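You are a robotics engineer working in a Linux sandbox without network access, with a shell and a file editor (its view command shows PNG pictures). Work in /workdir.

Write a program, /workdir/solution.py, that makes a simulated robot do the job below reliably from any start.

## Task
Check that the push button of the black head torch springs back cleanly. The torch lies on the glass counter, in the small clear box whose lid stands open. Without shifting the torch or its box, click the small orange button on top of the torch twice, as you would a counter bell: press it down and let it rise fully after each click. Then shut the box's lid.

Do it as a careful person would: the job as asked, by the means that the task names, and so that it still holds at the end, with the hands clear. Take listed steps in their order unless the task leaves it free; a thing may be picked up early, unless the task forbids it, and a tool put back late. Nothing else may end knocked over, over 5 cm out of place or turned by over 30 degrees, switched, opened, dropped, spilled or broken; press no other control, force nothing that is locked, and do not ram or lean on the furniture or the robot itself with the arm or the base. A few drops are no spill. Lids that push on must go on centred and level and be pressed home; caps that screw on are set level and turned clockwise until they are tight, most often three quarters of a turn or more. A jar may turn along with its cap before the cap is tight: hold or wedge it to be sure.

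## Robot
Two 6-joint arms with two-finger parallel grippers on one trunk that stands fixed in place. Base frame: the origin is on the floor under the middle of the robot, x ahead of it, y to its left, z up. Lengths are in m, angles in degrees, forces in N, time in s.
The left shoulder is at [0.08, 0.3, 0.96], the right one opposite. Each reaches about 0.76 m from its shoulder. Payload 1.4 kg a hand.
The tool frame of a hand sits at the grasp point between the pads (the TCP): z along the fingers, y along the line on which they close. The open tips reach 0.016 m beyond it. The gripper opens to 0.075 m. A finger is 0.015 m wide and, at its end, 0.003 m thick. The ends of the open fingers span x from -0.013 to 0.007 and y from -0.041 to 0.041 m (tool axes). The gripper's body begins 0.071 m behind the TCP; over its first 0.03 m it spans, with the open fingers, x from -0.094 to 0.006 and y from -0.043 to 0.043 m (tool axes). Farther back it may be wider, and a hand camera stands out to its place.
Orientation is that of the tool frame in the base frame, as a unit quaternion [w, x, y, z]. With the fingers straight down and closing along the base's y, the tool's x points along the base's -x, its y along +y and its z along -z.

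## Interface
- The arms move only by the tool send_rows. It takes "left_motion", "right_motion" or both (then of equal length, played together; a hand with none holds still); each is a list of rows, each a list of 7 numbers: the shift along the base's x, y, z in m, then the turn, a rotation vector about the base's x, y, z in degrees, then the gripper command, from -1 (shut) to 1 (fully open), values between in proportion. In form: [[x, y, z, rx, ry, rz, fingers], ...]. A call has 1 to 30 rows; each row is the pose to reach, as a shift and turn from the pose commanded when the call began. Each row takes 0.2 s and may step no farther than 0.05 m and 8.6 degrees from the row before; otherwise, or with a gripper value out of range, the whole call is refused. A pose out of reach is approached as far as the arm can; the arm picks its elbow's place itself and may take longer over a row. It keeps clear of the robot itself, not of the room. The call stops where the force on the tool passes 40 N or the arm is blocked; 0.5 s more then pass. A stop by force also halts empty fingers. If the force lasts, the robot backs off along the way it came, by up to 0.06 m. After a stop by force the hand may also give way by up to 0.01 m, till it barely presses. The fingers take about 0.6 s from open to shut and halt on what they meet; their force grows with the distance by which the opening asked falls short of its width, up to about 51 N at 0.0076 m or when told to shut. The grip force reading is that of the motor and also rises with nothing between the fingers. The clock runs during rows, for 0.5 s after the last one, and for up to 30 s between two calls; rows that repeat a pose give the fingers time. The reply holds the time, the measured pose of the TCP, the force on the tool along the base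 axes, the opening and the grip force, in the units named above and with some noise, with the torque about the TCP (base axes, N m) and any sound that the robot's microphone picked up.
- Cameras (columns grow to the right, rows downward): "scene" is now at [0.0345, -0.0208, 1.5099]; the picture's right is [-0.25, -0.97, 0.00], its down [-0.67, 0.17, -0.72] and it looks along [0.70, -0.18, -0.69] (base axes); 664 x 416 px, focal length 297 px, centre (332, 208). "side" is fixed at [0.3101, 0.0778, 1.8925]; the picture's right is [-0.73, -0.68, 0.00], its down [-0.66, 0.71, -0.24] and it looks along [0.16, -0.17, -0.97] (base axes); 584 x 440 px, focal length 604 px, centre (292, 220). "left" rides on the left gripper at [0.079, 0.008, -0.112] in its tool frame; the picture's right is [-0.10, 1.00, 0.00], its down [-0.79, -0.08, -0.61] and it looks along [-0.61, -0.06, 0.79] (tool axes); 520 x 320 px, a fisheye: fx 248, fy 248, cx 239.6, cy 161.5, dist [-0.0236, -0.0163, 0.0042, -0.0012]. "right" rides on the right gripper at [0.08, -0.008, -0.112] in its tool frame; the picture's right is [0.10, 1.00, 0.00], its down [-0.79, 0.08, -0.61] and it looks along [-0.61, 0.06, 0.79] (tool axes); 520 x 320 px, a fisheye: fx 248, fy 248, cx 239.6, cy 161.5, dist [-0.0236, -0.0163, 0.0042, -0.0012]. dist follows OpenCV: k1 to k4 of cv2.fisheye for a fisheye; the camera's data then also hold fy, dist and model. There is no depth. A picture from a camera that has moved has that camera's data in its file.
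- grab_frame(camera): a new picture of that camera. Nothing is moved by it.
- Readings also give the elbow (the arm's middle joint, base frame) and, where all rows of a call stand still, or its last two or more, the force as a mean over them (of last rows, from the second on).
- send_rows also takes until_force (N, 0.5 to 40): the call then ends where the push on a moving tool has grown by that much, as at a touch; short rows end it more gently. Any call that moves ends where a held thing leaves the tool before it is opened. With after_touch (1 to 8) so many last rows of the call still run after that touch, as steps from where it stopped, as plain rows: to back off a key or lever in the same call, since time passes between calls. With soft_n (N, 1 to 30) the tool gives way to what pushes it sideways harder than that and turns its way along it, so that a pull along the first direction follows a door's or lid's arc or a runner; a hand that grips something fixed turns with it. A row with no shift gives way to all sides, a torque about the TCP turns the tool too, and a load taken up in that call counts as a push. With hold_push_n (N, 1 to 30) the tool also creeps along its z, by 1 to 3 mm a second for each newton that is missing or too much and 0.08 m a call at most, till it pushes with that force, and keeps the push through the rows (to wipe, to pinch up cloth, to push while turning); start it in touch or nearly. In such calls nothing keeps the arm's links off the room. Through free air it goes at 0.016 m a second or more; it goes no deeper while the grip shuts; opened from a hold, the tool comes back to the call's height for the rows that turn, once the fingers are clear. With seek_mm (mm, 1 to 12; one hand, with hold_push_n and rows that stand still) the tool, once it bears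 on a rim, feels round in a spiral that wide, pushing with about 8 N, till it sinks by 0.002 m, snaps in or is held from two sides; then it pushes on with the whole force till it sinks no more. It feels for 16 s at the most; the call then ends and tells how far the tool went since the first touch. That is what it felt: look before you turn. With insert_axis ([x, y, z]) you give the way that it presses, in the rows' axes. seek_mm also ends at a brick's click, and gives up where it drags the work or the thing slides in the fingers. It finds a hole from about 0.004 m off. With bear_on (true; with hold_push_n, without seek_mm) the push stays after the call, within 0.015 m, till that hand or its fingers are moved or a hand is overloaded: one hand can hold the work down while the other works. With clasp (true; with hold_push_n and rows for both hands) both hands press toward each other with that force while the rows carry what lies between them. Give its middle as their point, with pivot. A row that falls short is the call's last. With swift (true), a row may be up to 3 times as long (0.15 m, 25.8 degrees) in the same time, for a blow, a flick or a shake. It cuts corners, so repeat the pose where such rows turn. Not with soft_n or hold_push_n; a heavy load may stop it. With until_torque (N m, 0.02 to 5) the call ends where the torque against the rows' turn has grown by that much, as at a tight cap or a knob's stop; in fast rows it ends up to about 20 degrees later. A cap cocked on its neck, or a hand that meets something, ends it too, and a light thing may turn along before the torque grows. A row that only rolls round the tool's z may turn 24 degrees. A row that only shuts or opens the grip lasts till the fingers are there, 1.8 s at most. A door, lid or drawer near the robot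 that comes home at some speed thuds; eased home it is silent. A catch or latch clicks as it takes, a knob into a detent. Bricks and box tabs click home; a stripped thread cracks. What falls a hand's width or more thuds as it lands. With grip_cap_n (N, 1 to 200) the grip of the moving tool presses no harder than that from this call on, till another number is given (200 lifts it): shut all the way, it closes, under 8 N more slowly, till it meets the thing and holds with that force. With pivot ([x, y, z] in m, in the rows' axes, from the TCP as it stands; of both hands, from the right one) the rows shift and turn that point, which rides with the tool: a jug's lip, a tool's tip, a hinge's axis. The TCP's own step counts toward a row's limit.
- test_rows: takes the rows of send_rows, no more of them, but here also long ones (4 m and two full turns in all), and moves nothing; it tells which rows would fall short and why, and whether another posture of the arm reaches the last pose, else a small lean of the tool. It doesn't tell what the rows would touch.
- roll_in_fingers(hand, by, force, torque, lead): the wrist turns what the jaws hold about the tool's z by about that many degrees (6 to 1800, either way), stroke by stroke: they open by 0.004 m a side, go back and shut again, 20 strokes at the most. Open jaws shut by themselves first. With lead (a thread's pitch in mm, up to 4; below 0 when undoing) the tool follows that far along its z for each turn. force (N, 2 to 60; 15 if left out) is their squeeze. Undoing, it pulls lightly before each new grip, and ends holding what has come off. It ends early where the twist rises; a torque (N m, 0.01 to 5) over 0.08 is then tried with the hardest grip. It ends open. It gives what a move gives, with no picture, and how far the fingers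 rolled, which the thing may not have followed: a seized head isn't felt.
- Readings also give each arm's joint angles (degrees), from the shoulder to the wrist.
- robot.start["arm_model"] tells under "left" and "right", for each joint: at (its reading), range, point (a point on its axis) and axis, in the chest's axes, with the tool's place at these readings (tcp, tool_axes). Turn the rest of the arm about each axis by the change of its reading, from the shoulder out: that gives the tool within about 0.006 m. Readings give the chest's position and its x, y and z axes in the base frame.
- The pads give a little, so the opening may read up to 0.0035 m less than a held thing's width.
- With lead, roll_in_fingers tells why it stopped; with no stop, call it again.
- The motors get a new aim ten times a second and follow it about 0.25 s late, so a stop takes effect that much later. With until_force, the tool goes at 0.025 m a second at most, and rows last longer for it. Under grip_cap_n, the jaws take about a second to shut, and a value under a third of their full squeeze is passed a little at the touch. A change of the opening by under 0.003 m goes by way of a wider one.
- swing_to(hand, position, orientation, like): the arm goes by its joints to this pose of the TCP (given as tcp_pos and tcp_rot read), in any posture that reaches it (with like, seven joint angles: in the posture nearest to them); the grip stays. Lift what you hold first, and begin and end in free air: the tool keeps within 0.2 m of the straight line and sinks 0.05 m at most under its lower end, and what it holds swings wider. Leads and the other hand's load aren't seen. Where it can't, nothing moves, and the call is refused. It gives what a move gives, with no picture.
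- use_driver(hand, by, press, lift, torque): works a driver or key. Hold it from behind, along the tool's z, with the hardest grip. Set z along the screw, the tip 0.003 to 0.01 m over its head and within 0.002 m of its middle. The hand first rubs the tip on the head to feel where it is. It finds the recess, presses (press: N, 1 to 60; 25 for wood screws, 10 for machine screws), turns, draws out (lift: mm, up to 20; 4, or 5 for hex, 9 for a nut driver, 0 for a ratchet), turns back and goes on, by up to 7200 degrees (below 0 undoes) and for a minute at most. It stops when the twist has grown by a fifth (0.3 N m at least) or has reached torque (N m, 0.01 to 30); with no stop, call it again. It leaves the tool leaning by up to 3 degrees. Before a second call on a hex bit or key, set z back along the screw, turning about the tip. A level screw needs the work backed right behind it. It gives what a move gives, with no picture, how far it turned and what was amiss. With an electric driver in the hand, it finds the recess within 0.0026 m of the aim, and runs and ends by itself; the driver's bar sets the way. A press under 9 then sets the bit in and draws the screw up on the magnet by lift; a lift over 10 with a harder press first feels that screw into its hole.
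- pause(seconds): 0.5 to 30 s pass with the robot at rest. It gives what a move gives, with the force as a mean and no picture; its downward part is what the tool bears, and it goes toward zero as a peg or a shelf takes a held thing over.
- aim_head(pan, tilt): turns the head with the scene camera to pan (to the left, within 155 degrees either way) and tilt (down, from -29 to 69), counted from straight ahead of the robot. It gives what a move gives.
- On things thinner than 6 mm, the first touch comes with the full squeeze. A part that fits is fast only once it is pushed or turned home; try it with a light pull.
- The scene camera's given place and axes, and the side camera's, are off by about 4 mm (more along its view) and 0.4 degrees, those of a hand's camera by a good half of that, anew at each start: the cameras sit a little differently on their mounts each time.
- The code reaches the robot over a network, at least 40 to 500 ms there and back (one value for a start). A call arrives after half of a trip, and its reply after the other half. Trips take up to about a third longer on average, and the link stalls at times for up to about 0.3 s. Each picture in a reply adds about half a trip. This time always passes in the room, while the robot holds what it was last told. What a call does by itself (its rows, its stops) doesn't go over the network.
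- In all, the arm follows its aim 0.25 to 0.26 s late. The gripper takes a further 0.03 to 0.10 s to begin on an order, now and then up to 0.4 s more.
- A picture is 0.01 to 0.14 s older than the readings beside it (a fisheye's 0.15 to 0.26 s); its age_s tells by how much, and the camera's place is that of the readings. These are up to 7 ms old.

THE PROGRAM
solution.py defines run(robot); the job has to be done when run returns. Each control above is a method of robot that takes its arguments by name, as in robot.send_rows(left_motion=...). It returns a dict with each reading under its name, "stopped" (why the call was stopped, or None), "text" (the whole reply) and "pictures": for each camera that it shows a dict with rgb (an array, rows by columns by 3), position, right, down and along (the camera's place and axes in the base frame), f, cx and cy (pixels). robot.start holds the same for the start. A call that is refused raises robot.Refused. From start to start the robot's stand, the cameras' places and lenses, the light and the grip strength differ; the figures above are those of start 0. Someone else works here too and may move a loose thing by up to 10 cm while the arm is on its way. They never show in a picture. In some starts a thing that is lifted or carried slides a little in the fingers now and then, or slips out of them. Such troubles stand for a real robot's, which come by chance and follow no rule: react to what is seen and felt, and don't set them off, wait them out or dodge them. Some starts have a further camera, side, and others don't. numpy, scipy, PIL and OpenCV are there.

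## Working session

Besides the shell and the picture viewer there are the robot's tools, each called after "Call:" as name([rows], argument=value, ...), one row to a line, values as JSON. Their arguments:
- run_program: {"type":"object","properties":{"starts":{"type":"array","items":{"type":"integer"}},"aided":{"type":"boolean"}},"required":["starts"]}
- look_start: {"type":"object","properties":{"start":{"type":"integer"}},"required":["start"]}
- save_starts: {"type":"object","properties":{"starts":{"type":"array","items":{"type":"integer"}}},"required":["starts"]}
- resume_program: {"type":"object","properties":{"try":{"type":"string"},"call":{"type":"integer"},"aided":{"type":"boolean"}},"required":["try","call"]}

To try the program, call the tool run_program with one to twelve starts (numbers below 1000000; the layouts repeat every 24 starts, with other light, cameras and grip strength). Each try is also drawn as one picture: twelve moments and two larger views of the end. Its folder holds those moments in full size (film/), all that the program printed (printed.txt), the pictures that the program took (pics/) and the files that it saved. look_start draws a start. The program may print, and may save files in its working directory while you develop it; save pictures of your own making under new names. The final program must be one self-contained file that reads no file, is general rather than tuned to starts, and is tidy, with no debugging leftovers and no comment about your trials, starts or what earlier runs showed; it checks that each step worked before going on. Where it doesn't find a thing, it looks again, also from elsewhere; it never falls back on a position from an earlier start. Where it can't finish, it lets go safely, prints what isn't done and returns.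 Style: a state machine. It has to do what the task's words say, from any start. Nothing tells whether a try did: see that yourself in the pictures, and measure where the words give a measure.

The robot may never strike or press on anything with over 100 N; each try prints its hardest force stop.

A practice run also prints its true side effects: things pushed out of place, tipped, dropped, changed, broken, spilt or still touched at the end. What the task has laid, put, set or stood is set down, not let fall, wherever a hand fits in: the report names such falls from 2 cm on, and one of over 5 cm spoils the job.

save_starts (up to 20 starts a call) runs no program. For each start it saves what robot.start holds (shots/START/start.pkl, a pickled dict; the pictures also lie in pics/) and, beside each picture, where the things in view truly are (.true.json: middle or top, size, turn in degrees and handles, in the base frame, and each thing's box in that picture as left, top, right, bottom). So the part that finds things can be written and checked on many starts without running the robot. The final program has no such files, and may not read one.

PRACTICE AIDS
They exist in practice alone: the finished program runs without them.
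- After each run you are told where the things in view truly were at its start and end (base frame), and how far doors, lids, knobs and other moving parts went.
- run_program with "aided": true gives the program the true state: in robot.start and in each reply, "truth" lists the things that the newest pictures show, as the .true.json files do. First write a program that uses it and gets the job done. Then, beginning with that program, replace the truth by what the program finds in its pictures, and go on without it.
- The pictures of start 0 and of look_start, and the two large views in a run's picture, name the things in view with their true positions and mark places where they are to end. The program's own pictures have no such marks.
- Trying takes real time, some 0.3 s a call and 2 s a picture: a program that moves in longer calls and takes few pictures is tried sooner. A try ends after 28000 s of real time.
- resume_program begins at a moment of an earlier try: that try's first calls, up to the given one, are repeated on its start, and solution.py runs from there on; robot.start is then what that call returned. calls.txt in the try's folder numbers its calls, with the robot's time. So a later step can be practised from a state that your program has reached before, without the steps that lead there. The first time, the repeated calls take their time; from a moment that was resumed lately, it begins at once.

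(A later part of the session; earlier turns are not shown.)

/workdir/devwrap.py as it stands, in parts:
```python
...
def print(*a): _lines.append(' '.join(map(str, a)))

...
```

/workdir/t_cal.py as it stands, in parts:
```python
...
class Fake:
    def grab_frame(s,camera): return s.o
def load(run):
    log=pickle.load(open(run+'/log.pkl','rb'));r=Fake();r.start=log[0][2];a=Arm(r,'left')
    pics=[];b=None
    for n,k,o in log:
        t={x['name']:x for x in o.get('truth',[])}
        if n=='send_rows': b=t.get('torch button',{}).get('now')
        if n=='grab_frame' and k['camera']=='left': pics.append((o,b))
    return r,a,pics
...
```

```bash
cd /workdir; cat runs/017_start7/log.txt | cut -c1-220 | sed -n 1,120p
```

```text
SURVEY
APPROACH
      move 2 l t4.3 [299.5 244.5 985.6] [ 0.1 -0.4 -0.4  0.2 -0.  -0. ]   [0.544, 0.02, 0.923] 105.0
      move 3 l t8.2 [ 545.5   27.7 1070.1] [ 0.4  0.8 -0.6 -0.1 -0.3  0.5]   [0.544, 0.02, 0.923] 105.0
  sight left m0.99 edge [  6.1  11.7 121.9] torch [539.   16.2 948.2] yaw-2.3 glow1.51 [0. 0. 0.] [0.544, 0.02, 0.923]
      move 5 l t10.6 [ 540.2   19.5 1014.5] [ 0.4  0.3  0.7 -0.4  0.1 -0.1]  -0.0 [0.544, 0.02, 0.923] 105.0
  sight left m1.00 edge [ 0.1  4.3 67.6] torch [539.9  15.2 946.9] yaw-2.6 glow1.21 [0. 0. 0.] [0.544, 0.02, 0.923]
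      move 7 l t12.5 [540.6  16.2 978.6] [ 0.2  0.2  0.9 -0.5  0.2 -0.2]  -0.0 [0.544, 0.02, 0.923] 105.0
  sight left m1.00 edge [ 0.1  0.9 32.6] torch [540.4  15.4 946.1] yaw-2.7 glow1.22 [0. 0. 0.] [0.544, 0.02, 0.923]
  sight left m1.00 edge [ 6.4  3.1 28.8] torch [534.1  13.4 949.8] yaw-2.7 glow1.22 [ 5.2  2.6 -5.1] [0.544, 0.02, 0.923]
LINE_UP
      move 10 l t14.7 [540.9  16.5 956.3] [ 0.2  0.5  0.4 -0.1  0.  -0. ]  -0.0 [0.544, 0.02, 0.923] 105.0
  sight left m1.00 edge [6.3 3.8 6.9] torch [534.4  13.  949.4] yaw-2.8 glow1.26 [ 5.2  2.6 -5.1] [0.544, 0.02, 0.923]
      move 12 l t16.1 [536.3  13.4 954.9] [ 0.3  0.5 -0.1  0.5 -0.2  0.1]  -0.0 [0.544, 0.02, 0.923] 105.0
      move 13 l t17.2 [533.5  13.8 953.7] [ 0.2 -0.1  1.  -0.5 -0.3  0.1]  -0.0 [0.544, 0.02, 0.923] 105.0
      move 14 l t18.2 [534.   13.1 955. ] [ 0.2 -0.6  2.3 -1.5 -0.3 -0. ]  -0.0 [0.544, 0.02, 0.923] 105.0
  sight left m1.00 edge [-0.5  0.5  5.3] torch [534.4  12.6 949.7] yaw-2.9 glow1.24 [ 5.2  2.6 -5.1] [0.544, 0.02, 0.923]
      move 16 l t20.1 [533.8  14.7 941.1] [ 0.1  1.7  0.4  1.1  0.6 -0.2] click 0.0015 [0.544, 0.02, 0.923] 105.0
  sight left m1.00 edge [-1.1  1.3 -7.9] torch [534.9  13.4 949. ] yaw-2.6 glow2.82 [ 5.2  2.6 -5.1] [0.544, 0.02, 0.923]
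      move 18 l t21.8 [534.4  13.7 964.6] [ 0.1 -1.6  1.1 -0.8 -0.1  0. ]   [0.544, 0.02, 0.923] 105.0
  sight left m0.99 edge [-0.7  0.8 13.8] torch [535.1  12.9 950.7] yaw-2.8 glow2.88 [ 5.2  2.6 -5.1] [0.544, 0.02, 0.923]
TAP 9 4 click/None 0.0015 glow 2.8 2.9 edge [-0.5  0.5  5.3] [-1.1  1.3 -7.9] [-0.7  0.8 13.8] moved [0.6 0.3] [0.544, 0.02] [0.544, 0.02]
LINE_UP
      move 20 l t24.9 [534.7  14.5 941.1] [ 0.   1.1  1.3  0.8  0.6 -0.3]  0.0015 [0.544, 0.02, 0.923] 105.0
  sight left m1.00 edge [-0.5  1.3 -7.8] torch [535.1  13.2 948.9] yaw-2.7 glow3.04 [ 5.2  2.6 -5.1] [0.544, 0.02, 0.923]
      move 22 l t26.6 [533.   15.6 960.2] [ 0.  -0.  -2.6  1.3  0.  -0.1]   [0.544, 0.02, 0.923] 105.0
  sight left m1.00 edge [-2.2  2.   9.7] torch [535.1  13.5 950.5] yaw-2.7 glow2.81 [ 5.2  2.6 -5.1] [0.544, 0.02, 0.923]
TAP 6 4 None/None 0.0015 glow 3.0 2.8 edge [-0.7  0.8 13.8] [-0.5  1.3 -7.8] [-2.2  2.   9.7] moved [0.1 0.6] [0.544, 0.02] [0.544, 0.02]
LINE_UP
      move 24 l t28.1 [536.   13.2 966.9] [ 0.   0.3 -2.   1.  -0.2 -0.1]  -0.0 [0.544, 0.02, 0.923] 105.0
      move 25 l t29.2 [535.8  13.  967.3] [ 0.   0.3 -2.   1.4 -0.3 -0.1]  -0.0 [0.544, 0.02, 0.923] 105.0
      move 26 l t30.2 [534.7  14.2 967. ] [ 0.1  0.3 -2.1  1.2 -0.1 -0.1]  -0.0 [0.544, 0.02, 0.923] 105.0
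      move 27 l t31.3 [535.   13.9 971.9] [ 0.1  0.3 -1.   0.4 -0.1 -0.1]  -0.0 [0.544, 0.02, 0.923] 105.0
  sight left m0.98 edge [-0.3 -0.1 22. ] torch [535.3  13.9 949.9] yaw-2.6 glow2.89 [ 5.2  2.6 -5.1] [0.544, 0.02, 0.923]
      move 29 l t33.0 [535.8  13.1 963.1] [ 0.   0.4  0.1 -0.1 -0.1 -0.1]  -0.0 [0.544, 0.02, 0.923] 105.0
  sight left m1.00 edge [ 0.4 -0.3 13.5] torch [535.4  13.4 949.6] yaw-2.8 glow3.02 [ 5.2  2.6 -5.1] [0.544, 0.02, 0.923]
      move 31 l t34.9 [533.9  15.  941.1] [ 0.1  1.9  0.   1.1  0.7 -0.2] click 0.0015 [0.544, 0.02, 0.923] 105.0
  sight left m0.98 edge [-1.7  1.1 -7.9] torch [535.5  13.8 949. ] yaw-2.5 glow1.30 [ 5.2  2.6 -5.1] [0.544, 0.02, 0.923]
      move 33 l t36.6 [534.6  13.  960.6] [ 0.  -1.2 -0.4  0.   0.   0. ]   [0.544, 0.02, 0.923] 105.0
  sight left m0.99 edge [-0.7  0.3 10.1] torch [535.3  12.7 950.5] yaw-2.7 glow1.25 [ 5.2  2.6 -5.1] [0.544, 0.02, 0.923]
TAP 12 4 click/None 0.0015 glow 1.3 1.2 edge [ 0.4 -0.3 13.5] [-1.7  1.1 -7.9] [-0.7  0.3 10.1] moved [-0.1 -0.7] [0.544, 0.02] [0.544, 0.02]
LINE_UP
      move 35 l t38.9 [532.3  15.  941. ] [ 0.   1.3  0.2  0.5  0.4 -0.1] click 0.0015 [0.544, 0.02, 0.923] 105.0
  sight left m1.00 edge [-2.8  2.3 -8.6] torch [535.1  12.5 949.6] yaw-2.5 glow2.98 [ 5.2  2.6 -5.1] [0.544, 0.02, 0.923]
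      move 37 l t40.6 [532.8  14.9 959.1] [ 0.  -0.2 -2.5  1.2 -0.1  0. ]   [0.544, 0.02, 0.923] 105.0
  sight left m1.00 edge [-2.8  1.7  8.5] torch [535.4  13.  950.6] yaw-2.6 glow2.59 [ 5.2  2.6 -5.1] [0.544, 0.02, 0.923]
TAP 9 3 click/None 0.0015 glow 3.0 2.6 edge [-0.7  0.3 10.1] [-2.8  2.3 -8.6] [-2.8  1.7  8.5] moved [0.1 0.3] [0.544, 0.02] [0.544, 0.02]
LINE_UP
      move 39 l t41.9 [536.4  13.  969.5] [ 0.   0.1 -1.1  0.4 -0.1  0. ]  -0.0 [0.544, 0.02, 0.923] 105.0
      move 40 l t42.9 [536.4  13.1 969.6] [ 0.   0.1 -1.1  0.7 -0.1  0. ]  -0.0 [0.544, 0.02, 0.923] 105.0
      move 41 l t44.0 [535.5  13.7 973.9] [ 0.   0.1  0.  -0.1 -0.1  0. ]  -0.0 [0.544, 0.02, 0.923] 105.0
      move 42 l t45.0 [535.4  13.5 973.9] [ 0.   0.1  0.  -0.1 -0.4  0. ]  -0.0 [0.544, 0.02, 0.923] 105.0
  sight left m0.99 edge [ 0.2  0.1 24.1] torch [535.2  13.4 949.8] yaw-2.6 glow2.78 [ 5.2  2.6 -5.1] [0.544, 0.02, 0.923]
      move 44 l t46.9 [535.   13.1 956.9] [ 0.   0.4 -0.4  0.2 -0.2  0. ]  -0.0 [0.544, 0.02, 0.923] 105.0
  sight left m1.00 edge [-0.2 -0.1  6.7] torch [535.2  13.1 950.2] yaw-2.6 glow2.78 [ 5.2  2.6 -5.1] [0.544, 0.02, 0.923]
      move 46 l t49.2 [535.3  13.7 941.5] [ 0.   1.9 -0.9  1.9  0.4 -0.1] click 0.0015 [0.544, 0.02, 0.923] 105.0
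  sight left m0.98 edge [-0.1 -0.  -7.7] torch [535.4  13.7 949.2] yaw-2.5 glow1.29 [ 5.2  2.6 -5.1] [0.544, 0.02, 0.923]
      move 48 l t50.9 [535.7  13.1 965.2] [ 0.  -0.6 -0.6  0.4  0.   0. ]   [0.544, 0.02, 0.923] 105.0
  sight left m1.00 edge [ 0.3 -0.4 15. ] torch [535.4  13.5 950.3] yaw-2.5 glow1.22 [ 5.2  2.6 -5.1] [0.544, 0.02, 0.923]
TAP 6 3 click/None 0.0015 glow 1.3 1.2 edge [-0.2 -0.1  6.7] [-0.1 -0.  -7.7] [ 0.3 -0.4 15. ] moved [0.2 0.4] [0.544, 0.02] [0.544, 0.02]
LINE_UP
      move 50 l t53.0 [533.8  14.4 941.9] [ 0.1  1.1  0.8  0.3  0.4 -0.2]  0.0013 [0.544, 0.02, 0.923] 105.0
  sight left m0.99 edge [-1.3  0.6 -7.3] torch [535.1  13.7 949.2] yaw-2.5 glow1.29 [ 5.2  2.6 -5.1] [0.544, 0.02, 0.923]
      move 52 l t54.7 [533.8  13.7 964.9] [ 0.  -0.8 -0.2 -0.3 -0.1  0. ]   [0.544, 0.02, 0.923] 105.0
  sight left m0.98 edge [-1.2  0.4 14. ] torch [535.   13.2 950.8] yaw-2.5 glow1.22 [ 5.2  2.6 -5.1] [0.544, 0.02, 0.923]
TAP 12 3 None/None 0.0013 glow 1.3 1.2 edge [ 0.3 -0.4 15. ] [-1.3  0.6 -7.3] [-1.2  0.4 14. ] moved [-0.4 -0.3] [0.544, 0.02] [0.544, 0.02]
LINE_UP
      move 54 l t56.1 [535.9  12.8 968. ] [ 0.  -0.6  0.1 -0.2 -0.1  0. ]  -0.0 [0.544, 0.02, 0.923] 105.0
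      move 55 l t57.1 [534.5  13.6 967. ] [ 0.  -0.  -1.3  0.5 -0.1  0. ]  -0.0 [0.544, 0.02, 0.923] 105.0
      move 56 l t58.2 [536.1  12.8 971.5] [ 0.  -0.1 -0.4  0.1 -0.1  0. ]  -0.0 [0.544, 0.02, 0.923] 105.0
      move 57 l t59.2 [534.9  13.2 970.5] [ 0.  -0.  -0.7  0.3 -0.1  0. ]  -0.0 [0.544, 0.02, 0.923] 105.0
  sight left m1.00 edge [ 0.1 -0.1 20.3] torch [534.9  13.3 950.2] yaw-2.6 glow1.21 [ 5.2  2.6 -5.1] [0.544, 0.02, 0.923]
      move 59 l t60.9 [534.6  12.9 965.1] [ 0.   1.4 -1.2  0.6 -0.1  0. ]  -0.0 [0.544, 0.02, 0.923] 105.0
  sight left m1.00 edge [-0.2 -0.2 15.5] torch [534.8  13.1 949.6] yaw-2.6 glow1.22 [ 5.2  2.6 -5.1] [0.544, 0.02, 0.923]
      move 61 l t63.2 [533.2  14.3 940.6] [ 0.   1.8  1.3  1.   0.7 -0.3] click 0.0015 [0.544, 0.02, 0.923] 105.0
  sight left m0.99 edge [-1.3  1.2 -7.9] torch [534.5  13.1 948.5] yaw-2.6 glow3.06 [ 5.2  2.6 -5.1] [0.544, 0.02, 0.923]
      move 63 l t64.9 [535.   13.4 959.3] [ 0.  -1.9  0.9 -0.6 -0.2 -0.1]   [0.544, 0.02, 0.923] 105.0
  sight left m1.00 edge [0.1 0.4 9. ] torch [535.   13.  950.4] yaw-2.7 glow1.24 [ 5.2  2.6 -5.1] [0.544, 0.02, 0.923]
TAP 9 5 click/None 0.0015 glow 3.1 1.2 edge [-0.2 -0.2 15.5] [-1.3  1.2 -7.9] [0.1 0.4 9. ] moved [ 0.2 -0.1] [0.544, 0.02] [0.544, 0.02]
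LINE_UP
      move 65 l t66.8 [533.5  15.5 941. ] [ 0.   1.7  0.3  1.2  0.6 -0.1]  0.0015 [0.544, 0.02, 0.923] 105.0
  sight left m0.97 edge [-0.9  2.3 -8. ] torch [534.3  13.1 949. ] yaw-2.5 glow2.87 [ 5.2  2.6 -5.1] [0.544, 0.02, 0.923]
      move 67 l t68.5 [534.2  14.4 963.7] [ 0.  -1.4  0.6 -0.7 -0.1  0. ]   [0.544, 0.02, 0.923] 105.0
  sight left m0.99 edge [-0.6  2.  12.9] torch [534.7  12.4 950.8] yaw-2.6 glow2.95 [ 5.2  2.6 -5.1] [0.544, 0.02, 0.923]
TAP 16 4 None/None 0.0015 glow 2.9 2.9 edge [0.1 0.4 9. ] [-0.9  2.3 -8. ] [-0.6  2.  12.9] moved [-0.3 -0.6] [0.544, 0.02] [0.544, 0.02]
      move 69 l t70.8 [ 524.7   19.6 1076.5] [ 0.  -1.1  1.5 -0.8 -0.2  0. ]  -0.0 [0.544, 0.02, 0.923] 105.0
      move 70 l t74.5 [301.  240.9 988.8] [-0.5 -0.3  0.4  0.1  0.1 -0.6]  -0.0 [0.544, 0.02, 0.923] 105.0
Not done: the button was clicked 0 times, not 2.
Not done: the lid is not shut.
```

```bash
cd /workdir; python3 - <<'E'
import pickle
log=pickle.load(open('runs/017_start7/log.pkl','rb'))
for i,(n,k,o) in enumerate(log):
    if n=='send_rows' and o.get('heard'):
        print(i,n); print(o['text']); print(o.get('truth')); break
print(log[0][2]['text'])
E
```

```text
16 send_rows
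clock: 20.1
left_tcp_pos: [0.5299, 0.018, 0.9563]
left_tcp_rot: [0.059, -0.475, 0.865, -0.15]
left_contact_force: [4.9, -2.4, 6.9]
left_moment: [0.13, 0.02, 0.03]
left_grip_width: 0.0
left_grip_force: 34.3
left_joint angles: [25.0, 53.9, 0.0, 34.4, 73.6, 85.3, 83.3]
left_elbow: [0.2739, 0.2013, 1.1132]
right_tcp_pos: [0.2991, -0.2464, 0.8842]
right_tcp_rot: [0.001, 0.0, 1.0, -0.003]
right_contact_force: [0.0, 0.1, -0.4]
right_moment: [-0.02, 0.0, 0.02]
right_grip_width: 0.0749
right_grip_force: 0.0
right_joint angles: [10.9, 7.7, 0.0, 118.7, 53.6, 90.4, 10.9]
right_elbow: [0.1136, -0.2894, 1.2201]
left joints allow a turn about the tool's z of: [10.0, -30.0]
chest position: [0.0001, -0.0001, 0.9599]
chest axes: [[1.0, 0.0, 0.0001], [0.0, 1.0, 0.0], [-0.0001, 0.0, 1.0]]
head pan, tilt: [-2.1, 44.6]
heard: click
[{'name': 'torch button', 'centre': [0.538, 0.02, 0.937], 'handles': [[0.538, 0.02, 0.939]], 'moves': 'slides', 'axis': [-0.02, 0.0, -1.0], 'now': 0.0015, 'shut_open': [0.0, 0.002]}, {'name': 'torch box lid', 'centre': [0.545, -0.049, 0.993], 'handles': [[0.545, -0.057, 1.044]], 'moves': 'turns', 'axis': [1.0, 0.0, 0.0], 'pivot': [0.545, -0.029, 0.946], 'now': 105.0, 'shut_open': [0.0, 105.0]}, {'name': 'head torch', 'centre': [0.544, 0.02, 0.923], 'size': [0.05, 0.063, 0.038], 'yaw': -90.0, 'tilt': 1, 'foot_top_z': [0.903, 0.942]}, {'name': 'clear torch box', 'centre': [0.545, 0.02, 0.923], 'size': [0.098, 0.1, 0.046], 'yaw': -90.0, 'tilt': 0, 'foot_top_z': [0.9, 0.946]}, {'name': 'grey back cover', 'centre': [0.651, 0.037, 0.901], 'size': [0.074, 0.161, 0.003], 'yaw': -179.0, 'tilt': 180, 'foot_top_z': [0.899, 0.903]}, {'name': 'silver middle frame', 'centre': [0.646, 0.212, 0.903], 'size': [0.077, 0.161, 0.006], 'yaw': -2.0, 'tilt': 0, 'foot_top_z': [0.9, 0.905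]}, {'name': 'tweezers leg', 'centre': [0.767, 0.041, 0.904], 'moves': 'turns', 'axis': [0.16, 0.99, 0.0], 'pivot': [0.816, 0.033, 0.902], 'now': 3.0, 'shut_open': [0.0, 3.0]}, {'name': 'opened phone', 'centre': [0.699, -0.161, 0.908], 'size': [0.074, 0.161, 0.012], 'yaw': -36.0, 'tilt': 0, 'foot_top_z': [0.902, 0.915]}, {'name': 'phone battery', 'centre': [0.692, -0.171, 0.907], 'size': [0.062, 0.088, 0.004], 'yaw': -36.0, 'tilt': 0, 'foot_top_z': [0.904, 0.909]}, {'name': 'straight tweezers', 'centre': [0.764, 0.041, 0.901], 'size': [0.01, 0.136, 0.002], 'yaw': -99.0, 'tilt': 0, 'foot_top_z': [0.9, 0.903]}, {'name': 'red peel tab', 'centre': [0.757, 0.172, 0.909], 'size': [0.009, 0.017, 0.0], 'yaw': -161.0, 'tilt': 0, 'foot_top_z': [0.909, 0.909]}, {'name': 'swivel cap', 'centre': [0.794, -0.056, 0.906], 'moves': 'turns', 'axis': [0.95, -0.31, 0.0], 'pivot': [0.795, -0.056, 0.906], 'now': 0.0, 'shut_open': [0.0, 360.0]}, {'name': 'red work mat', 'top': [0.713, -0.273, 0.903], 'size': [0.09, 0.14], 'yaw': -90.0}, {'name': 'black phone', 'centre': [0.779, 0.196, 0.904], 'size': [0.073, 0.161, 0.009], 'yaw': -99.0, 'tilt': 0, 'foot_top_z': [0.9, 0.909]}, {'name': 'grey parts pack', 'centre': [0.763, 0.113, 0.771], 'size': [0.165, 0.125, 0.006], 'yaw': -87.0, 'tilt': 0, 'foot_top_z': [0.768, 0.774]}, {'name': 'grey phone', 'centre': [0.83, 0.102, 0.905], 'size': [0.079, 0.168, 0.01], 'yaw': -98.0, 'tilt': 0, 'foot_top_z': [0.9, 0.91]}]
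clock: 0.0
left_tcp_pos: [0.2996, 0.2442, 0.8845]
left_tcp_rot: [0.002, 0.0, 1.0, -0.004]
left_contact_force: [0.0, 0.0, -1.0]
left_moment: [-0.03, -0.01, 0.0]
left_grip_width: 0.0751
left_grip_force: 0.0
left_joint angles: [10.9, 7.6, 0.0, 118.7, 53.4, 89.6, 10.9]
left_elbow: [0.1141, 0.2903, 1.2227]
right_tcp_pos: [0.2991, -0.2462, 0.8842]
right_tcp_rot: [0.001, 0.0, 1.0, -0.003]
right_contact_force: [-0.1, 0.0, 0.7]
right_moment: [-0.05, -0.03, 0.01]
right_grip_width: 0.0749
right_grip_force: 0.1
right_joint angles: [10.9, 7.7, 0.0, 118.7, 53.6, 90.3, 10.9]
right_elbow: [0.1154, -0.2887, 1.2216]
chest position: [0.0002, -0.0001, 0.9599]
chest axes: [[1.0, 0.0, 0.0], [0.0, 1.0, 0.0], [0.0, 0.0, 1.0]]
head pan, tilt: [-2.1, 44.6]
```

```bash
cd /workdir; python3 - <<'E'
import pickle,glob
for run in ['runs/017_start7','runs/017_start16','runs/016_start17']:
    log=pickle.load(open(run+'/log.pkl','rb'))
    print(run)
    for i,(n,k,o) in enumerate(log):
        t={x['name']:x for x in o.get('truth',[])}; b=t.get('torch button',{}).get('now')
        if 14<i<70: print(i,n,len(k.get('left_motion',[])),o.get('clock'),b,o.get('heard'),o.get('left_tcp_pos'),o.get('left_contact_force'))
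    break
E
```

```text
runs/017_start7
15 grab_frame 0 None -0.0 None None None
16 send_rows 5 20.1 0.0015 click [0.5299, 0.018, 0.9563] [4.9, -2.4, 6.9]
17 grab_frame 0 None None None None None
18 send_rows 4 21.8 None None [0.5299, 0.0173, 0.9795] [5.5, -1.2, 0.9]
19 grab_frame 0 None -0.0 None None None
20 send_rows 11 24.9 0.0015 None [0.5308, 0.0177, 0.9563] [-6.7, 2.5, 0.7]
21 grab_frame 0 None None None None None
22 send_rows 4 26.6 None None [0.5286, 0.0191, 0.9752] [5.1, -1.1, 0.7]
23 grab_frame 0 None -0.0 None None None
24 send_rows 2 28.1 -0.0 None [0.5313, 0.0169, 0.9818] [-5.6, 2.8, -2.8]
25 send_rows 2 29.2 -0.0 None [0.5311, 0.0167, 0.9822] [6.1, -2.1, 1.9]
26 send_rows 2 30.2 -0.0 None [0.5301, 0.0179, 0.9819] [1.1, 0.7, -1.7]
27 send_rows 2 31.3 -0.0 None [0.5303, 0.0176, 0.9867] [-3.2, 1.2, -1.4]
28 grab_frame 0 None -0.0 None None None
29 send_rows 4 33.0 -0.0 None [0.5313, 0.0167, 0.978] [-5.6, 2.4, -1.7]
30 grab_frame 0 None -0.0 None None None
31 send_rows 5 34.9 0.0015 click [0.53, 0.0183, 0.9563] [3.5, -1.7, 7.0]
32 grab_frame 0 None None None None None
33 send_rows 4 36.6 None None [0.5302, 0.0166, 0.9756] [1.4, 0.3, -1.9]
34 grab_frame 0 None -0.0 None None None
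35 send_rows 7 38.9 0.0015 click [0.5285, 0.0182, 0.9562] [2.3, 0.3, 4.8]
36 grab_frame 0 None None None None None
37 send_rows 4 40.6 None None [0.5284, 0.0184, 0.9741] [2.5, -0.5, -1.8]
38 grab_frame 0 None -0.0 None None None
39 send_rows 2 41.9 -0.0 None [0.5316, 0.0167, 0.9843] [1.4, -1.2, 0.3]
40 send_rows 2 42.9 -0.0 None [0.5316, 0.0168, 0.9844] [2.2, -0.6, 0.5]
41 send_rows 2 44.0 -0.0 None [0.5307, 0.0174, 0.9887] [-3.1, 1.1, -1.7]
42 send_rows 2 45.0 -0.0 None [0.5306, 0.0172, 0.9887] [-3.7, 3.0, -2.0]
43 grab_frame 0 None -0.0 None None None
44 send_rows 5 46.9 -0.0 None [0.5307, 0.0166, 0.9719] [1.6, -2.0, 1.4]
45 grab_frame 0 None -0.0 None None None
46 send_rows 7 49.2 0.0015 click [0.5313, 0.0171, 0.9566] [4.3, -2.8, 5.5]
47 grab_frame 0 None None None None None
48 send_rows 4 50.9 None None [0.5311, 0.0168, 0.9801] [0.3, 0.1, -1.8]
49 grab_frame 0 None -0.0 None None None
50 send_rows 6 53.0 0.0013 None [0.5299, 0.0177, 0.957] [-6.5, 4.3, -0.9]
51 grab_frame 0 None None None None None
52 send_rows 4 54.7 None None [0.5293, 0.0173, 0.9798] [3.0, -1.3, 0.1]
53 grab_frame 0 None -0.0 None None None
54 send_rows 2 56.1 -0.0 None [0.5312, 0.0165, 0.9828] [5.5, -2.4, 1.6]
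55 send_rows 2 57.1 -0.0 None [0.5299, 0.0173, 0.9819] [6.8, -2.7, 2.1]
56 send_rows 2 58.2 -0.0 None [0.5313, 0.0166, 0.9863] [-2.4, 0.8, -1.1]
57 send_rows 2 59.2 -0.0 None [0.5302, 0.0169, 0.9853] [-3.2, 2.4, -2.1]
58 grab_frame 0 None -0.0 None None None
59 send_rows 4 60.9 -0.0 None [0.53, 0.0166, 0.98] [-2.2, 1.7, -0.1]
60 grab_frame 0 None -0.0 None None None
61 send_rows 7 63.2 0.0015 click [0.5293, 0.0176, 0.9557] [-4.2, 2.3, 1.7]
62 grab_frame 0 None None None None None
63 send_rows 4 64.9 None None [0.5306, 0.0169, 0.9743] [0.4, -0.4, -1.7]
64 grab_frame 0 None -0.0 None None None
65 send_rows 5 66.8 0.0015 None [0.5296, 0.0187, 0.9562] [4.6, -0.9, 5.7]
66 grab_frame 0 None None None None None
67 send_rows 4 68.5 None None [0.5297, 0.0179, 0.9786] [3.0, -2.2, -1.1]
68 grab_frame 0 None -0.0 None None None
69 send_rows 7 70.8 -0.0 None [0.5174, 0.0244, 1.0899] [4.3, -1.6, 3.6]
```

```bash
cd /workdir; sed -n 1,30p runs/017_start7/calls.txt | cut -c1-160; cat > solution.py <<'E'
def run(robot):
    print(robot.start.get('clock'), robot.start.get('heard'))
    r = robot.send_rows(left_motion=[[0,0,0.02*k,0,0,0,-1] for k in range(1,4)])
    print(r.get('heard'))
    robot.grab_frame(camera='left')
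E
```

```text
1 0.1 s grab_frame
2 4.3 s send_rows
3 8.2 s send_rows
4 8.3 s grab_frame
5 10.6 s send_rows
6 10.8 s grab_frame
7 12.5 s send_rows
8 12.7 s grab_frame
9 12.9 s grab_frame
10 14.7 s send_rows
11 14.8 s grab_frame
12 16.1 s send_rows
13 17.2 s send_rows
14 18.2 s send_rows
15 18.4 s grab_frame
16 20.1 s send_rows
17 20.2 s grab_frame
18 21.8 s send_rows
19 21.9 s grab_frame
20 24.9 s send_rows
21 25.0 s grab_frame
22 26.6 s send_rows
23 26.7 s grab_frame
24 28.1 s send_rows
25 29.2 s send_rows
26 30.2 s send_rows
27 31.3 s send_rows
28 31.4 s grab_frame
29 33.0 s send_rows
30 33.1 s grab_frame
```

Call:
resume_program(try="017_start7", call=22, aided=true)

```text
start 7: the program ran to its end; ended at 28 s after 2 calls; force stops 0; side effects: head torch button was pressed out of turn; picture: runs/019_start7/film.png
truly, at the start (base frame, m): torch box lid middle [0.545, -0.049, 0.993], turned to 105.0 degrees (shut 0.0, open 105.0); head torch middle [0.544, 0.02, 0.923], turned -90.0 degrees; clear torch box middle [0.545, 0.02, 0.923], turned -90.0 degrees; silver middle frame middle [0.646, 0.212, 0.903], turned -2.0 degrees; phone battery middle [0.692, -0.171, 0.907], turned -36.0 degrees; white foam sheet middle [0.685, -0.195, 0.766], turned -90.0 degrees; grey back cover middle [0.651, 0.037, 0.901], turned -179.0 degrees; red work mat top [0.713, -0.273, 0.903], turned -90.0 degrees; opened phone middle [0.699, -0.161, 0.908], turned -36.0 degrees; plum 6.5 inch screen guard middle [0.7, -0.364, 0.9], turned -77.0 degrees; white foam sheet middle [0.712, 0.26, 0.766], turned -90.0 degrees
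truly, at the end (base frame, m): torch button middle [0.538, 0.02, 0.939], slid to -0.0 (shut 0.0, open 0.002); torch box lid middle [0.545, -0.049, 0.993], turned to 105.0 degrees (shut 0.0, open 105.0); head torch middle [0.544, 0.02, 0.923], turned -90.0 degrees; clear torch box middle [0.545, 0.02, 0.923], turned -90.0 degrees; grey back cover middle [0.651, 0.037, 0.901], turned -179.0 degrees; silver middle frame middle [0.646, 0.212, 0.903], turned -2.0 degrees; tweezers leg middle [0.767, 0.041, 0.904], turned to 3.0 degrees (shut 0.0, open 3.0); opened phone middle [0.699, -0.161, 0.908], turned -36.0 degrees; phone battery middle [0.692, -0.171, 0.907], turned -36.0 degrees; straight tweezers middle [0.764, 0.041, 0.901], turned -99.0 degrees; red peel tab middle [0.757, 0.172, 0.909], turned -161.0 degrees; swivel cap middle [0.794, -0.056, 0.906], turned to 0.0 degrees (shut 0.0, open 360.0); red work mat top [0.713, -0.273, 0.903], turned -90.0 degrees; black phone middle [0.779, 0.196, 0.904], turned -99.0 degrees; grey phone middle [0.83, 0.102, 0.905], turned -98.0 degrees; black screwdriver middle [0.854, -0.075, 0.906], turned -108.0 degrees
truly, parts that move: torch box lid turns from 0 (shut) to 105 (open) degrees: 105 at the start, 105 to 105 on the way, 105 at the end; tweezers leg turns from 0 (shut) to 3 (open) degrees: 3 at the start, 3 to 3 on the way, 3 at the end; swivel cap turns from 0 (shut) to 360 (open) degrees: 0 at the start, 0 to 0 on the way, 0 at the end; torch button slides from 0 (shut) to 2 (open) mm: -0 at the start, -0 to -0 on the way, -0 at the end
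26.6 None
None
```

Call:
resume_program(try="017_start7", call=37, aided=true)

```text
start 7: the program ran to its end; ended at 42 s after 2 calls; force stops 0; side effects: none; picture: runs/020_start7/film.png
truly, at the start (base frame, m): torch box lid middle [0.545, -0.049, 0.993], turned to 105.0 degrees (shut 0.0, open 105.0); head torch middle [0.544, 0.02, 0.923], turned -90.0 degrees; clear torch box middle [0.545, 0.02, 0.923], turned -90.0 degrees; silver middle frame middle [0.646, 0.212, 0.903], turned -2.0 degrees; phone battery middle [0.692, -0.171, 0.907], turned -36.0 degrees; white foam sheet middle [0.685, -0.195, 0.766], turned -90.0 degrees; grey back cover middle [0.651, 0.037, 0.901], turned -179.0 degrees; red work mat top [0.713, -0.273, 0.903], turned -90.0 degrees; opened phone middle [0.699, -0.161, 0.908], turned -36.0 degrees; plum 6.5 inch screen guard middle [0.7, -0.364, 0.9], turned -77.0 degrees; white foam sheet middle [0.712, 0.26, 0.766], turned -90.0 degrees
truly, at the end (base frame, m): torch button middle [0.538, 0.019, 0.939], slid to -0.0 (shut 0.0, open 0.002); torch box lid middle [0.545, -0.049, 0.993], turned to 105.0 degrees (shut 0.0, open 105.0); head torch middle [0.544, 0.02, 0.923], turned -90.0 degrees; clear torch box middle [0.545, 0.02, 0.923], turned -90.0 degrees; grey back cover middle [0.651, 0.037, 0.901], turned -179.0 degrees; silver middle frame middle [0.646, 0.212, 0.903], turned -2.0 degrees; tweezers leg middle [0.767, 0.041, 0.904], turned to 3.0 degrees (shut 0.0, open 3.0); opened phone middle [0.699, -0.161, 0.908], turned -36.0 degrees; phone battery middle [0.692, -0.171, 0.907], turned -36.0 degrees; straight tweezers middle [0.764, 0.041, 0.901], turned -99.0 degrees; red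 peel tab middle [0.757, 0.172, 0.909], turned -161.0 degrees; swivel cap middle [0.794, -0.056, 0.906], turned to 0.0 degrees (shut 0.0, open 360.0); red work mat top [0.713, -0.273, 0.903], turned -90.0 degrees; black phone middle [0.779, 0.196, 0.904], turned -99.0 degrees; grey phone middle [0.83, 0.102, 0.905], turned -98.0 degrees; black screwdriver middle [0.854, -0.075, 0.906], turned -108.0 degrees
truly, parts that move: torch box lid turns from 0 (shut) to 105 (open) degrees: 105 at the start, 105 to 105 on the way, 105 at the end; tweezers leg turns from 0 (shut) to 3 (open) degrees: 3 at the start, 3 to 3 on the way, 3 at the end; swivel cap turns from 0 (shut) to 360 (open) degrees: 0 at the start, 0 to 0 on the way, 0 at the end; torch button slides from 0 (shut) to 2 (open) mm: -0 at the start, -0 to -0 on the way, -0 at the end
40.6 None
None
```

```bash
cd /workdir; python3 - <<'E'
import pickle,glob,collections
C=collections.Counter()
for f in sorted(glob.glob('runs/*/log.pkl')):
    try: log=pickle.load(open(f,'rb'))
    except Exception as e: continue
    for n,k,o in log:
        if isinstance(o,dict) and o.get('heard'): C[(n,str(o['heard']))]+=1
        elif isinstance(o,dict) and 'heard' in o.get('text',''): C[(n,'text')]+=1
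print(C)
E
grep -h "^TAP" runs/016*/log.txt runs/017*/log.txt | grep "None/None" | cut -c1-200; ls runs/017_start7 runs/017_start7/pics | head -60
```

```text
Counter({('send_rows', 'click'): 167})
TAP 25 40 None/None 0.0015 glow 1.21 1.25 1.21 edge [-0.3  1.2 15.1] [-2.5  2.3 -5.3] [-0.9  1.5 11.7] [0.494, 0.07, 0.923]
TAP 25 3 None/None 0.0015 glow 1.22 1.25 1.21 edge [-0.5  0.6 13.1] [-1.4  1.4 -5.3] [-1.4  1.3 14.1] [0.494, 0.069, 0.923]
TAP 25 40 None/None 0.0015 glow 2.84 2.74 2.73 edge [-0.9 -0.2 10.8] [-1.1  0.6 -4.1] [-1.4  0.6 12.8] [0.494, 0.02, 0.923]
TAP 3 40 None/None 0.0015 glow 1.24 2.69 1.23 edge [-0.8  0.8 12.9] [-0.9  1.9 -4.1] [-0.8  1.9 12.5] [0.494, 0.019, 0.923]
TAP 9 4 None/None -0.0 glow 1.5 1.4 edge [-1.   0.1  6.9] [-3.5  1.  -5.5] [-2.8  1.1  8.8] moved [1.6 0.8] [0.544, -0.03] [0.544, -0.03]
TAP 6 4 None/None 0.0003 glow 1.5 1.4 edge [ 0.6  0.7 12.5] [-1.   2.3 -8.4] [-0.3  2.3  8.4] moved [ 0.6 -1.4] [0.545, -0.032] [0.545, -0.032]
TAP 9 3 None/None 0.0005 glow 1.4 3.1 edge [-0.5 -0.2 16. ] [-1.2  0.5 -8. ] [-3.2  1.3 11.6] moved [ 0.7 -0.8] [0.546, -0.033] [0.546, -0.033]
TAP 6 3 None/None 0.0003 glow 1.4 3.1 edge [-0.1 -0.3 15.1] [-1.3  0.9 -7.8] [-1.9  1.  12.3] moved [ 0.3 -0.9] [0.546, -0.034] [0.546, -0.034]
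TAP 12 3 None/None 0.0 glow 1.4 3.1 edge [ 0.  -0.1 15.9] [-1.4  2.  -7.9] [-1.4  1.9  9.3] moved [-0.8  0.2] [0.546, -0.034] [0.546, -0.034]
TAP 9 5 None/None 0.0003 glow 1.4 3.1 edge [-0.3 -0.4  9.1] [-1.6  1.6 -8.1] [-2.   1.4 18.4] moved [ 0.4 -1.2] [0.546, -0.036] [0.546, -0.036]
TAP 16 4 None/None -0.0 glow 1.4 3.1 edge [0.1 0.7 9.8] [-1.7  2.4 -8.1] [0.5 1.6 8.3] moved [0.1 0.1] [0.546, -0.036] [0.546, -0.036]
TAP 12 4 None/None -0.0 glow 1.3 1.3 edge [-0.1  0.9 15.5] [ -2.7   4.  -12.2] [-0.1  2.4 14.1] moved [-0.7 -0.6] [0.493, 0.019] [0.493, 0.019]
TAP 9 3 None/None -0.0 glow 1.3 1.3 edge [-0.8 -0.3 12.8] [-4.   2.1 -8.9] [-2.9  1.6 15.5] moved [ 0.4 -0.7] [0.493, 0.019] [0.494, 0.019]
TAP 6 3 None/None -0.0 glow 1.3 1.3 edge [ 0.3 -0.3 17.3] [ -3.    2.7 -11.7] [ 0.7  0.7 18.8] moved [-0.6 -1.3] [0.493, 0.018] [0.493, 0.018]
TAP 6 4 None/None -0.0 glow 1.4 1.3 edge [-0.5  0.8 13.7] [-2.6  2.5 -7.7] [-1.4  1.3 12.8] moved [ 0.4 -0.2] [0.494, -0.03] [0.494, -0.03]
TAP 9 3 None/None 0.0015 glow 1.4 1.3 edge [-0.   0.2 10.7] [ -2.    1.5 -10.1] [ 0.7 -0.  11.5] moved [-0.4 -0.4] [0.494, -0.031] [0.494, -0.031]
TAP 9 5 None/None 0.0015 glow 1.4 1.3 edge [ 0.1  0.2 12.6] [ -1.7   1.7 -10.4] [-1.   1.1 11.4] moved [-0.5 -1. ] [0.495, -0.031] [0.495, -0.031]
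TAP 16 4 None/None 0.0009 glow 1.4 1.3 edge [ 0.5  0.5 17.1] [ -2.4   2.7 -10.3] [-0.4  1.3 18.3] moved [-0.4 -0.4] [0.494, -0.032] [0.494, -0.032]
TAP 12 4 None/None -0.0 glow 1.4 1.3 edge [ 0.7 -0.3 14.5] [ -2.1   3.1 -11. ] [ 0.1  2.1 15.2] moved [ 0.5 -1.2] [0.543, -0.035] [0.543, -0.035]
TAP 9 3 None/None -0.0 glow 1.4 1.3 edge [ 0.7 -0.7 13.7] [-2.9  1.5 -9.9] [-1.4  0.9  8.1] moved [ 1.1 -1. ] [0.544, -0.036] [0.544, -0.036]
TAP 6 3 None/None -0.0 glow 1.3 1.3 edge [ 0.8  0.4 13.4] [ -2.3   2.7 -11. ] [-0.2  1.9 14. ] moved [-0.7 -1.2] [0.545, -0.038] [0.544, -0.038]
TAP 12 3 None/None -0.0 glow 1.3 1.2 edge [-0.5  0.2 12.6] [ -2.7   1.5 -10.7] [-2.   0.9  7.8] moved [ 0.3 -0.4] [0.544, -0.038] [0.544, -0.038]
TAP 9 5 None/None -0.0 glow 1.2 1.3 edge [ 1.1  0.2 17.9] [ -2.4   2.4 -11.2] [-0.8  1.9 11.7] moved [ 0.4 -1.2] [0.545, -0.039] [0.545, -0.039]
TAP 16 4 None/None -0.0 glow 1.2 1.3 edge [-0.2 -0.6 16.7] [ -2.7   1.  -11. ] [-0.7  0.4 15.9] moved [ 0.2 -0.4] [0.545, -0.039] [0.545, -0.039]
TAP 9 4 None/None 0.0003 glow 1.5 1.4 edge [-0.1 -0.4 11.6] [-1.3  0.8 -8.6] [-2.4  0.5 14.2] moved [ 1.5 -0.1] [0.595, 0.019] [0.595, 0.019]
TAP 9 3 None/None 0.0 glow 1.5 1.4 edge [-0.5  0.6 12.3] [-3.   1.5 -7.6] [-2.1  1.2  6.7] moved [1.3 0.2] [0.597, 0.018] [0.597, 0.018]
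TAP 12 3 None/None 0.0 glow 1.6 1.6 edge [-0.5  0.8 14.6] [-2.3  1.6 -7.9] [-1.8  1.3  7.4] moved [ 0.1 -0.1] [0.598, 0.017] [0.598, 0.017]
TAP 16 4 None/None 0.0015 glow 1.4 1.4 edge [ 0.6  0.2 16.9] [-0.8  1.2 -8.8] [-0.4  1.2 10.9] moved [ 0.9 -0.4] [0.599, 0.016] [0.6, 0.016]
TAP 9 3 None/None -0.0 glow 3.2 1.3 edge [-0.3  0.5 16.6] [-3.6  3.2 -9.5] [-2.5  2.5 10.4] moved [ 0.1 -1. ] [0.545, 0.019] [0.545, 0.019]
TAP 12 3 None/None 0.0015 glow 1.4 1.3 edge [ 0.1  0.7 15.4] [-2.4  2.1 -8.9] [-1.8  1.8 11.3] moved [-0.5 -0.7] [0.545, 0.019] [0.545, 0.019]
TAP 9 4 None/None 0.0001 glow 1.5 1.4 edge [0.9 0.1 8.2] [-1.   1.  -8.7] [-0.6  0.5  7.3] moved [ 1.7 -0.7] [0.595, 0.019] [0.595, 0.019]
TAP 6 4 None/None 0.0001 glow 1.4 1.4 edge [-0.6  0.5  7.3] [-1.4  1.2 -8.7] [-2.   1.1 12.8] moved [ 1.1 -0.7] [0.596, 0.017] [0.596, 0.017]
TAP 9 3 None/None -0.0 glow 1.5 1.4 edge [ 0.4 -0.1  5.7] [-1.7  1.7 -9. ] [-1.6  1.8 12.7] moved [ 2.1 -0.9] [0.599, 0.013] [0.599, 0.013]
TAP 6 3 None/None -0.0 glow 1.3 1.4 edge [ 0.1  1.  15.6] [-1.5  2.  -9.3] [-2.5  2.6 10.4] moved [ 0.6 -2.5] [0.601, 0.012] [0.6, 0.012]
TAP 12 3 None/None -0.0 glow 1.2 1.3 edge [-0.2 -0.6  5.4] [-1.9  0.9 -9.1] [-1.5  0.8  4.6] moved [ 0.6 -1.8] [0.602, 0.01] [0.601, 0.01]
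TAP 9 5 None/None -0.0 glow 1.2 1.2 edge [-0.8  0.8 11.9] [-1.8  1.1 -9.3] [-2.5  1.3  4.4] moved [ 0.8 -1.2] [0.602, 0.01] [0.602, 0.01]
TAP 16 4 None/None -0.0 glow 1.2 1.2 edge [ 0.4  0.5 13.9] [-1.9  1.  -9.2] [-0.9  0.8  9.2] moved [ 0.6 -0.2] [0.602, 0.01] [0.602, 0.01]
TAP 6 4 None/None 0.0015 glow 3.0 2.8 edge [-0.7  0.8 13.8] [-0.5  1.3 -7.8] [-2.2  2.   9.7] moved [0.1 0.6] [0.544, 0.02] [0.544, 0.02]
TAP 12 3 None/None 0.0013 glow 1.3 1.2 edge [ 0.3 -0.4 15. ] [-1.3  0.6 -7.3] [-1.2  0.4 14. ] moved [-0.4 -0.3] [0.544, 0.02] [0.544, 0.02]
TAP 16 4 None/None 0.0015 glow 2.9 2.9 edge [0.1 0.4 9. ] [-0.9  2.3 -8. ] [-0.6  2.  12.9] moved [-0.3 -0.6] [0.544, 0.02] [0.544, 0.02]
TAP 9 3 None/None 0.0002 glow 1.4 2.7 edge [-0.3 -0.2 17.9] [-3.5  1.  -7.8] [-2.5  1.2 11.4] moved [ 0.4 -0.6] [0.597, 0.016] [0.597, 0.016]
TAP 12 3 None/None -0.0 glow 1.4 1.4 edge [-1.1  0.  13.3] [-3.4  2.  -8.1] [-1.9  1.6 11. ] moved [-0.2 -0.5] [0.597, 0.016] [0.597, 0.016]
TAP 16 4 None/None -0.0 glow 1.4 1.7 edge [-1.1  0.3 12.3] [-3.1  2.1 -8.5] [-3.1  2.5 13. ] moved [ 0.7 -1.1] [0.599, 0.014] [0.599, 0.014]
TAP 9 3 None/None 0.0004 glow 3.0 1.2 edge [ 0.4 -0.6  9. ] [-2.5  1.4 -8.6] [-2.1  0.5 13.2] moved [-0.3 -0.5] [0.494, 0.07] [0.494, 0.07]
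runs/017_start7:
calls.txt
film
film.png
log.pkl
log.txt
pics
printed.txt
solution.py

runs/017_start7/pics:
000_left.json
000_left.png
000_right.json
000_right.png
000_scene.json
000_scene.png
000_side.json
000_side.png
001_scene.json
001_scene.png
005_left.json
005_left.png
007_left.json
007_left.png
009_left.json
009_left.png
010_left.json
010_left.png
013_left.json
013_left.png
017_left.json
017_left.png
020_left.json
020_left.png
022_left.json
022_left.png
024_left.json
024_left.png
027_left.json
027_left.png
032_left.json
032_left.png
035_left.json
035_left.png
037_left.json
037_left.png
039_left.json
039_left.png
042_left.json
042_left.png
044_left.json
044_left.png
050_left.json
050_left.png
052_left.json
052_left.png
055_left.json
055_left.png
057_left.json
```

```bash
cd /workdir; python3 - <<'E'
import pickle,numpy as np
log=pickle.load(open('runs/017_start7/log.pkl','rb'))
np.set_printoptions(precision=4,suppress=True,linewidth=200)
rows=log[20][1]['left_motion']; print(np.array(rows)); print(np.array(log[22][1]['left_motion']))
open('solution.py','w').write('''
ROWS=%r
def run(robot):
    r = robot.send_rows(left_motion=ROWS)
    t={x['name']:x for x in r.get('truth',[])}
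    print(r['clock'], r.get('heard'), t.get('torch button',{}).get('now'), r['left_tcp_pos'])
    for k in range(4):
        r = robot.send_rows(left_motion=[[0,0,0,0,0,0,-1]])
        t={x['name']:x for x in r.get('truth',[])}
        print(r['clock'], r.get('heard'), t.get('torch button',{}).get('now'), r['left_tcp_pos'])
    r = robot.send_rows(left_motion=[[0,0,0.04,0,0,0,-1]]*3)
    print(r.get('heard'))
'''%rows)
E
```

```text
[[ 0.0003  0.0001 -0.0051  0.2656  0.5307  0.0227 -1.    ]
 [ 0.0006  0.0002 -0.0102  0.5311  1.0614  0.0453 -1.    ]
 [ 0.0008  0.0003 -0.0152  0.7965  1.5922  0.0677 -1.    ]
 [ 0.001   0.0005 -0.0203  1.0619  2.123   0.09   -1.    ]
 [ 0.0011  0.0006 -0.0254  1.3271  2.6539  0.1121 -1.    ]
 [ 0.0012  0.0008 -0.0305  1.5922  3.1848  0.134  -1.    ]
 [-0.0002  0.002  -0.0357  2.1256  3.8974  0.1446 -1.    ]
 [-0.0015  0.0032 -0.0409  2.6593  4.6102  0.1524 -1.    ]
 [-0.003   0.0044 -0.046   3.1931  5.3229  0.1575 -1.    ]
 [-0.0044  0.0056 -0.0511  3.7272  6.0357  0.1597 -1.    ]
 [-0.0044  0.0056 -0.0511  3.7272  6.0357  0.1597 -1.    ]]
[[ 0.003  -0.0025  0.0255 -1.7723 -2.9415 -0.0028 -1.    ]
 [ 0.0049 -0.0045  0.0513 -3.5441 -5.8824 -0.0273 -1.    ]
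 [ 0.0049 -0.0045  0.0513 -3.5441 -5.8824 -0.0273 -1.    ]
 [ 0.0049 -0.0045  0.0513 -3.5441 -5.8824 -0.0273 -1.    ]]
```

Call:
resume_program(try="017_start7", call=19, aided=true)

```text
start 7: the program ran to its end; ended at 29 s after 6 calls; force stops 0; side effects: head torch button was pressed out of turn; picture: runs/021_start7/film.png
truly, at the start (base frame, m): torch box lid middle [0.545, -0.049, 0.993], turned to 105.0 degrees (shut 0.0, open 105.0); head torch middle [0.544, 0.02, 0.923], turned -90.0 degrees; clear torch box middle [0.545, 0.02, 0.923], turned -90.0 degrees; silver middle frame middle [0.646, 0.212, 0.903], turned -2.0 degrees; phone battery middle [0.692, -0.171, 0.907], turned -36.0 degrees; white foam sheet middle [0.685, -0.195, 0.766], turned -90.0 degrees; grey back cover middle [0.651, 0.037, 0.901], turned -179.0 degrees; red work mat top [0.713, -0.273, 0.903], turned -90.0 degrees; opened phone middle [0.699, -0.161, 0.908], turned -36.0 degrees; plum 6.5 inch screen guard middle [0.7, -0.364, 0.9], turned -77.0 degrees; white foam sheet middle [0.712, 0.26, 0.766], turned -90.0 degrees
truly, at the end (base frame, m): torch button middle [0.538, 0.02, 0.939], slid to -0.0 (shut 0.0, open 0.002); torch box lid middle [0.545, -0.049, 0.993], turned to 105.0 degrees (shut 0.0, open 105.0); head torch middle [0.544, 0.02, 0.923], turned -90.0 degrees; clear torch box middle [0.545, 0.02, 0.923], turned -90.0 degrees; grey back cover middle [0.651, 0.037, 0.901], turned -179.0 degrees; silver middle frame middle [0.646, 0.212, 0.903], turned -2.0 degrees; tweezers leg middle [0.767, 0.041, 0.904], turned to 3.0 degrees (shut 0.0, open 3.0); opened phone middle [0.699, -0.161, 0.908], turned -36.0 degrees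; straight tweezers middle [0.764, 0.041, 0.901], turned -99.0 degrees; phone battery middle [0.692, -0.171, 0.907], turned -36.0 degrees; red peel tab middle [0.757, 0.172, 0.909], turned -161.0 degrees; swivel cap middle [0.794, -0.056, 0.906], turned to 0.0 degrees (shut 0.0, open 360.0); red work mat top [0.713, -0.273, 0.903], turned -90.0 degrees; black phone middle [0.779, 0.196, 0.904], turned -99.0 degrees; grey parts pack middle [0.763, 0.113, 0.771], turned -87.0 degrees; grey phone middle [0.83, 0.102, 0.905], turned -98.0 degrees
truly, parts that move: torch box lid turns from 0 (shut) to 105 (open) degrees: 105 at the start, 105 to 105 on the way, 105 at the end; tweezers leg turns from 0 (shut) to 3 (open) degrees: 3 at the start, 3 to 3 on the way, 3 at the end; swivel cap turns from 0 (shut) to 360 (open) degrees: 0 at the start, 0 to 0 on the way, 0 at the end; torch button slides from 0 (shut) to 2 (open) mm: -0 at the start, -0 to 1.5 on the way, -0 at the end
24.8 None 0.0015 [0.5303, 0.0175, 0.9565]
25.7 None 0.0015 [0.5303, 0.0175, 0.9565]
26.5 None 0.0015 [0.5304, 0.0175, 0.9565]
27.4 None 0.0015 [0.5304, 0.0175, 0.9565]
28.2 None 0.0015 [0.5304, 0.0175, 0.9564]
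None
```

```bash
cd /workdir; python3 - <<'E'
import pickle,numpy as np
log=pickle.load(open('runs/017_start7/log.pkl','rb'))
rows=log[20][1]['left_motion']
open('solution.py','w').write('''
ROWS=%r
def run(robot):
    def show(r):
        t={x['name']:x for x in r.get('truth',[])}
        print(r['clock'], r.get('heard'), t.get('torch button',{}).get('now'), r['left_tcp_pos'])
    show(robot.pause(seconds=10))
    show(robot.send_rows(left_motion=ROWS))
    show(robot.send_rows(left_motion=[[0,0,0.04,0,0,0,-1]]*3))
'''%rows)
E
```

```text
(no output)
```

Call:
resume_program(try="017_start7", call=19, aided=true)

```text
start 7: the program ran to its end; ended at 36 s after 3 calls; force stops 0; side effects: none; picture: runs/022_start7/film.png
truly, at the start (base frame, m): torch box lid middle [0.545, -0.049, 0.993], turned to 105.0 degrees (shut 0.0, open 105.0); head torch middle [0.544, 0.02, 0.923], turned -90.0 degrees; clear torch box middle [0.545, 0.02, 0.923], turned -90.0 degrees; silver middle frame middle [0.646, 0.212, 0.903], turned -2.0 degrees; phone battery middle [0.692, -0.171, 0.907], turned -36.0 degrees; white foam sheet middle [0.685, -0.195, 0.766], turned -90.0 degrees; grey back cover middle [0.651, 0.037, 0.901], turned -179.0 degrees; red work mat top [0.713, -0.273, 0.903], turned -90.0 degrees; opened phone middle [0.699, -0.161, 0.908], turned -36.0 degrees; plum 6.5 inch screen guard middle [0.7, -0.364, 0.9], turned -77.0 degrees; white foam sheet middle [0.712, 0.26, 0.766], turned -90.0 degrees
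truly, at the end (base frame, m): torch button middle [0.537, 0.02, 0.939], slid to -0.0 (shut 0.0, open 0.002); torch box lid middle [0.545, -0.049, 0.993], turned to 105.0 degrees (shut 0.0, open 105.0); head torch middle [0.543, 0.02, 0.923], turned -90.0 degrees; clear torch box middle [0.545, 0.02, 0.923], turned -90.0 degrees; grey back cover middle [0.651, 0.037, 0.901], turned -179.0 degrees; silver middle frame middle [0.646, 0.212, 0.903], turned -2.0 degrees; tweezers leg middle [0.767, 0.041, 0.904], turned to 3.0 degrees (shut 0.0, open 3.0); opened phone middle [0.699, -0.161, 0.908], turned -36.0 degrees; phone battery middle [0.692, -0.171, 0.907], turned -36.0 degrees; straight tweezers middle [0.764, 0.041, 0.901], turned -99.0 degrees; red peel tab middle [0.757, 0.172, 0.909], turned -161.0 degrees; swivel cap middle [0.794, -0.056, 0.906], turned to 0.0 degrees (shut 0.0, open 360.0); red work mat top [0.713, -0.273, 0.903], turned -90.0 degrees; black phone middle [0.779, 0.196, 0.904], turned -99.0 degrees; grey parts pack middle [0.763, 0.113, 0.771], turned -87.0 degrees; grey phone middle [0.83, 0.102, 0.905], turned -98.0 degrees
truly, parts that move: torch box lid turns from 0 (shut) to 105 (open) degrees: 105 at the start, 105 to 105 on the way, 105 at the end; torch button slides from 0 (shut) to 2 (open) mm: -0 at the start, -0 to 1.5 on the way, -0 at the end; tweezers leg turns from 0 (shut) to 3 (open) degrees: 3 at the start, 3 to 3 on the way, 3 at the end; swivel cap turns from 0 (shut) to 360 (open) degrees: 0 at the start, 0 to 0 on the way, 0 at the end
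32.6 None -0.0 [0.53, 0.0173, 0.98]
35.5 click 0.0015 [0.5302, 0.0176, 0.9563]
36.3 None -0.0 [0.5236, 0.0218, 0.962]
```

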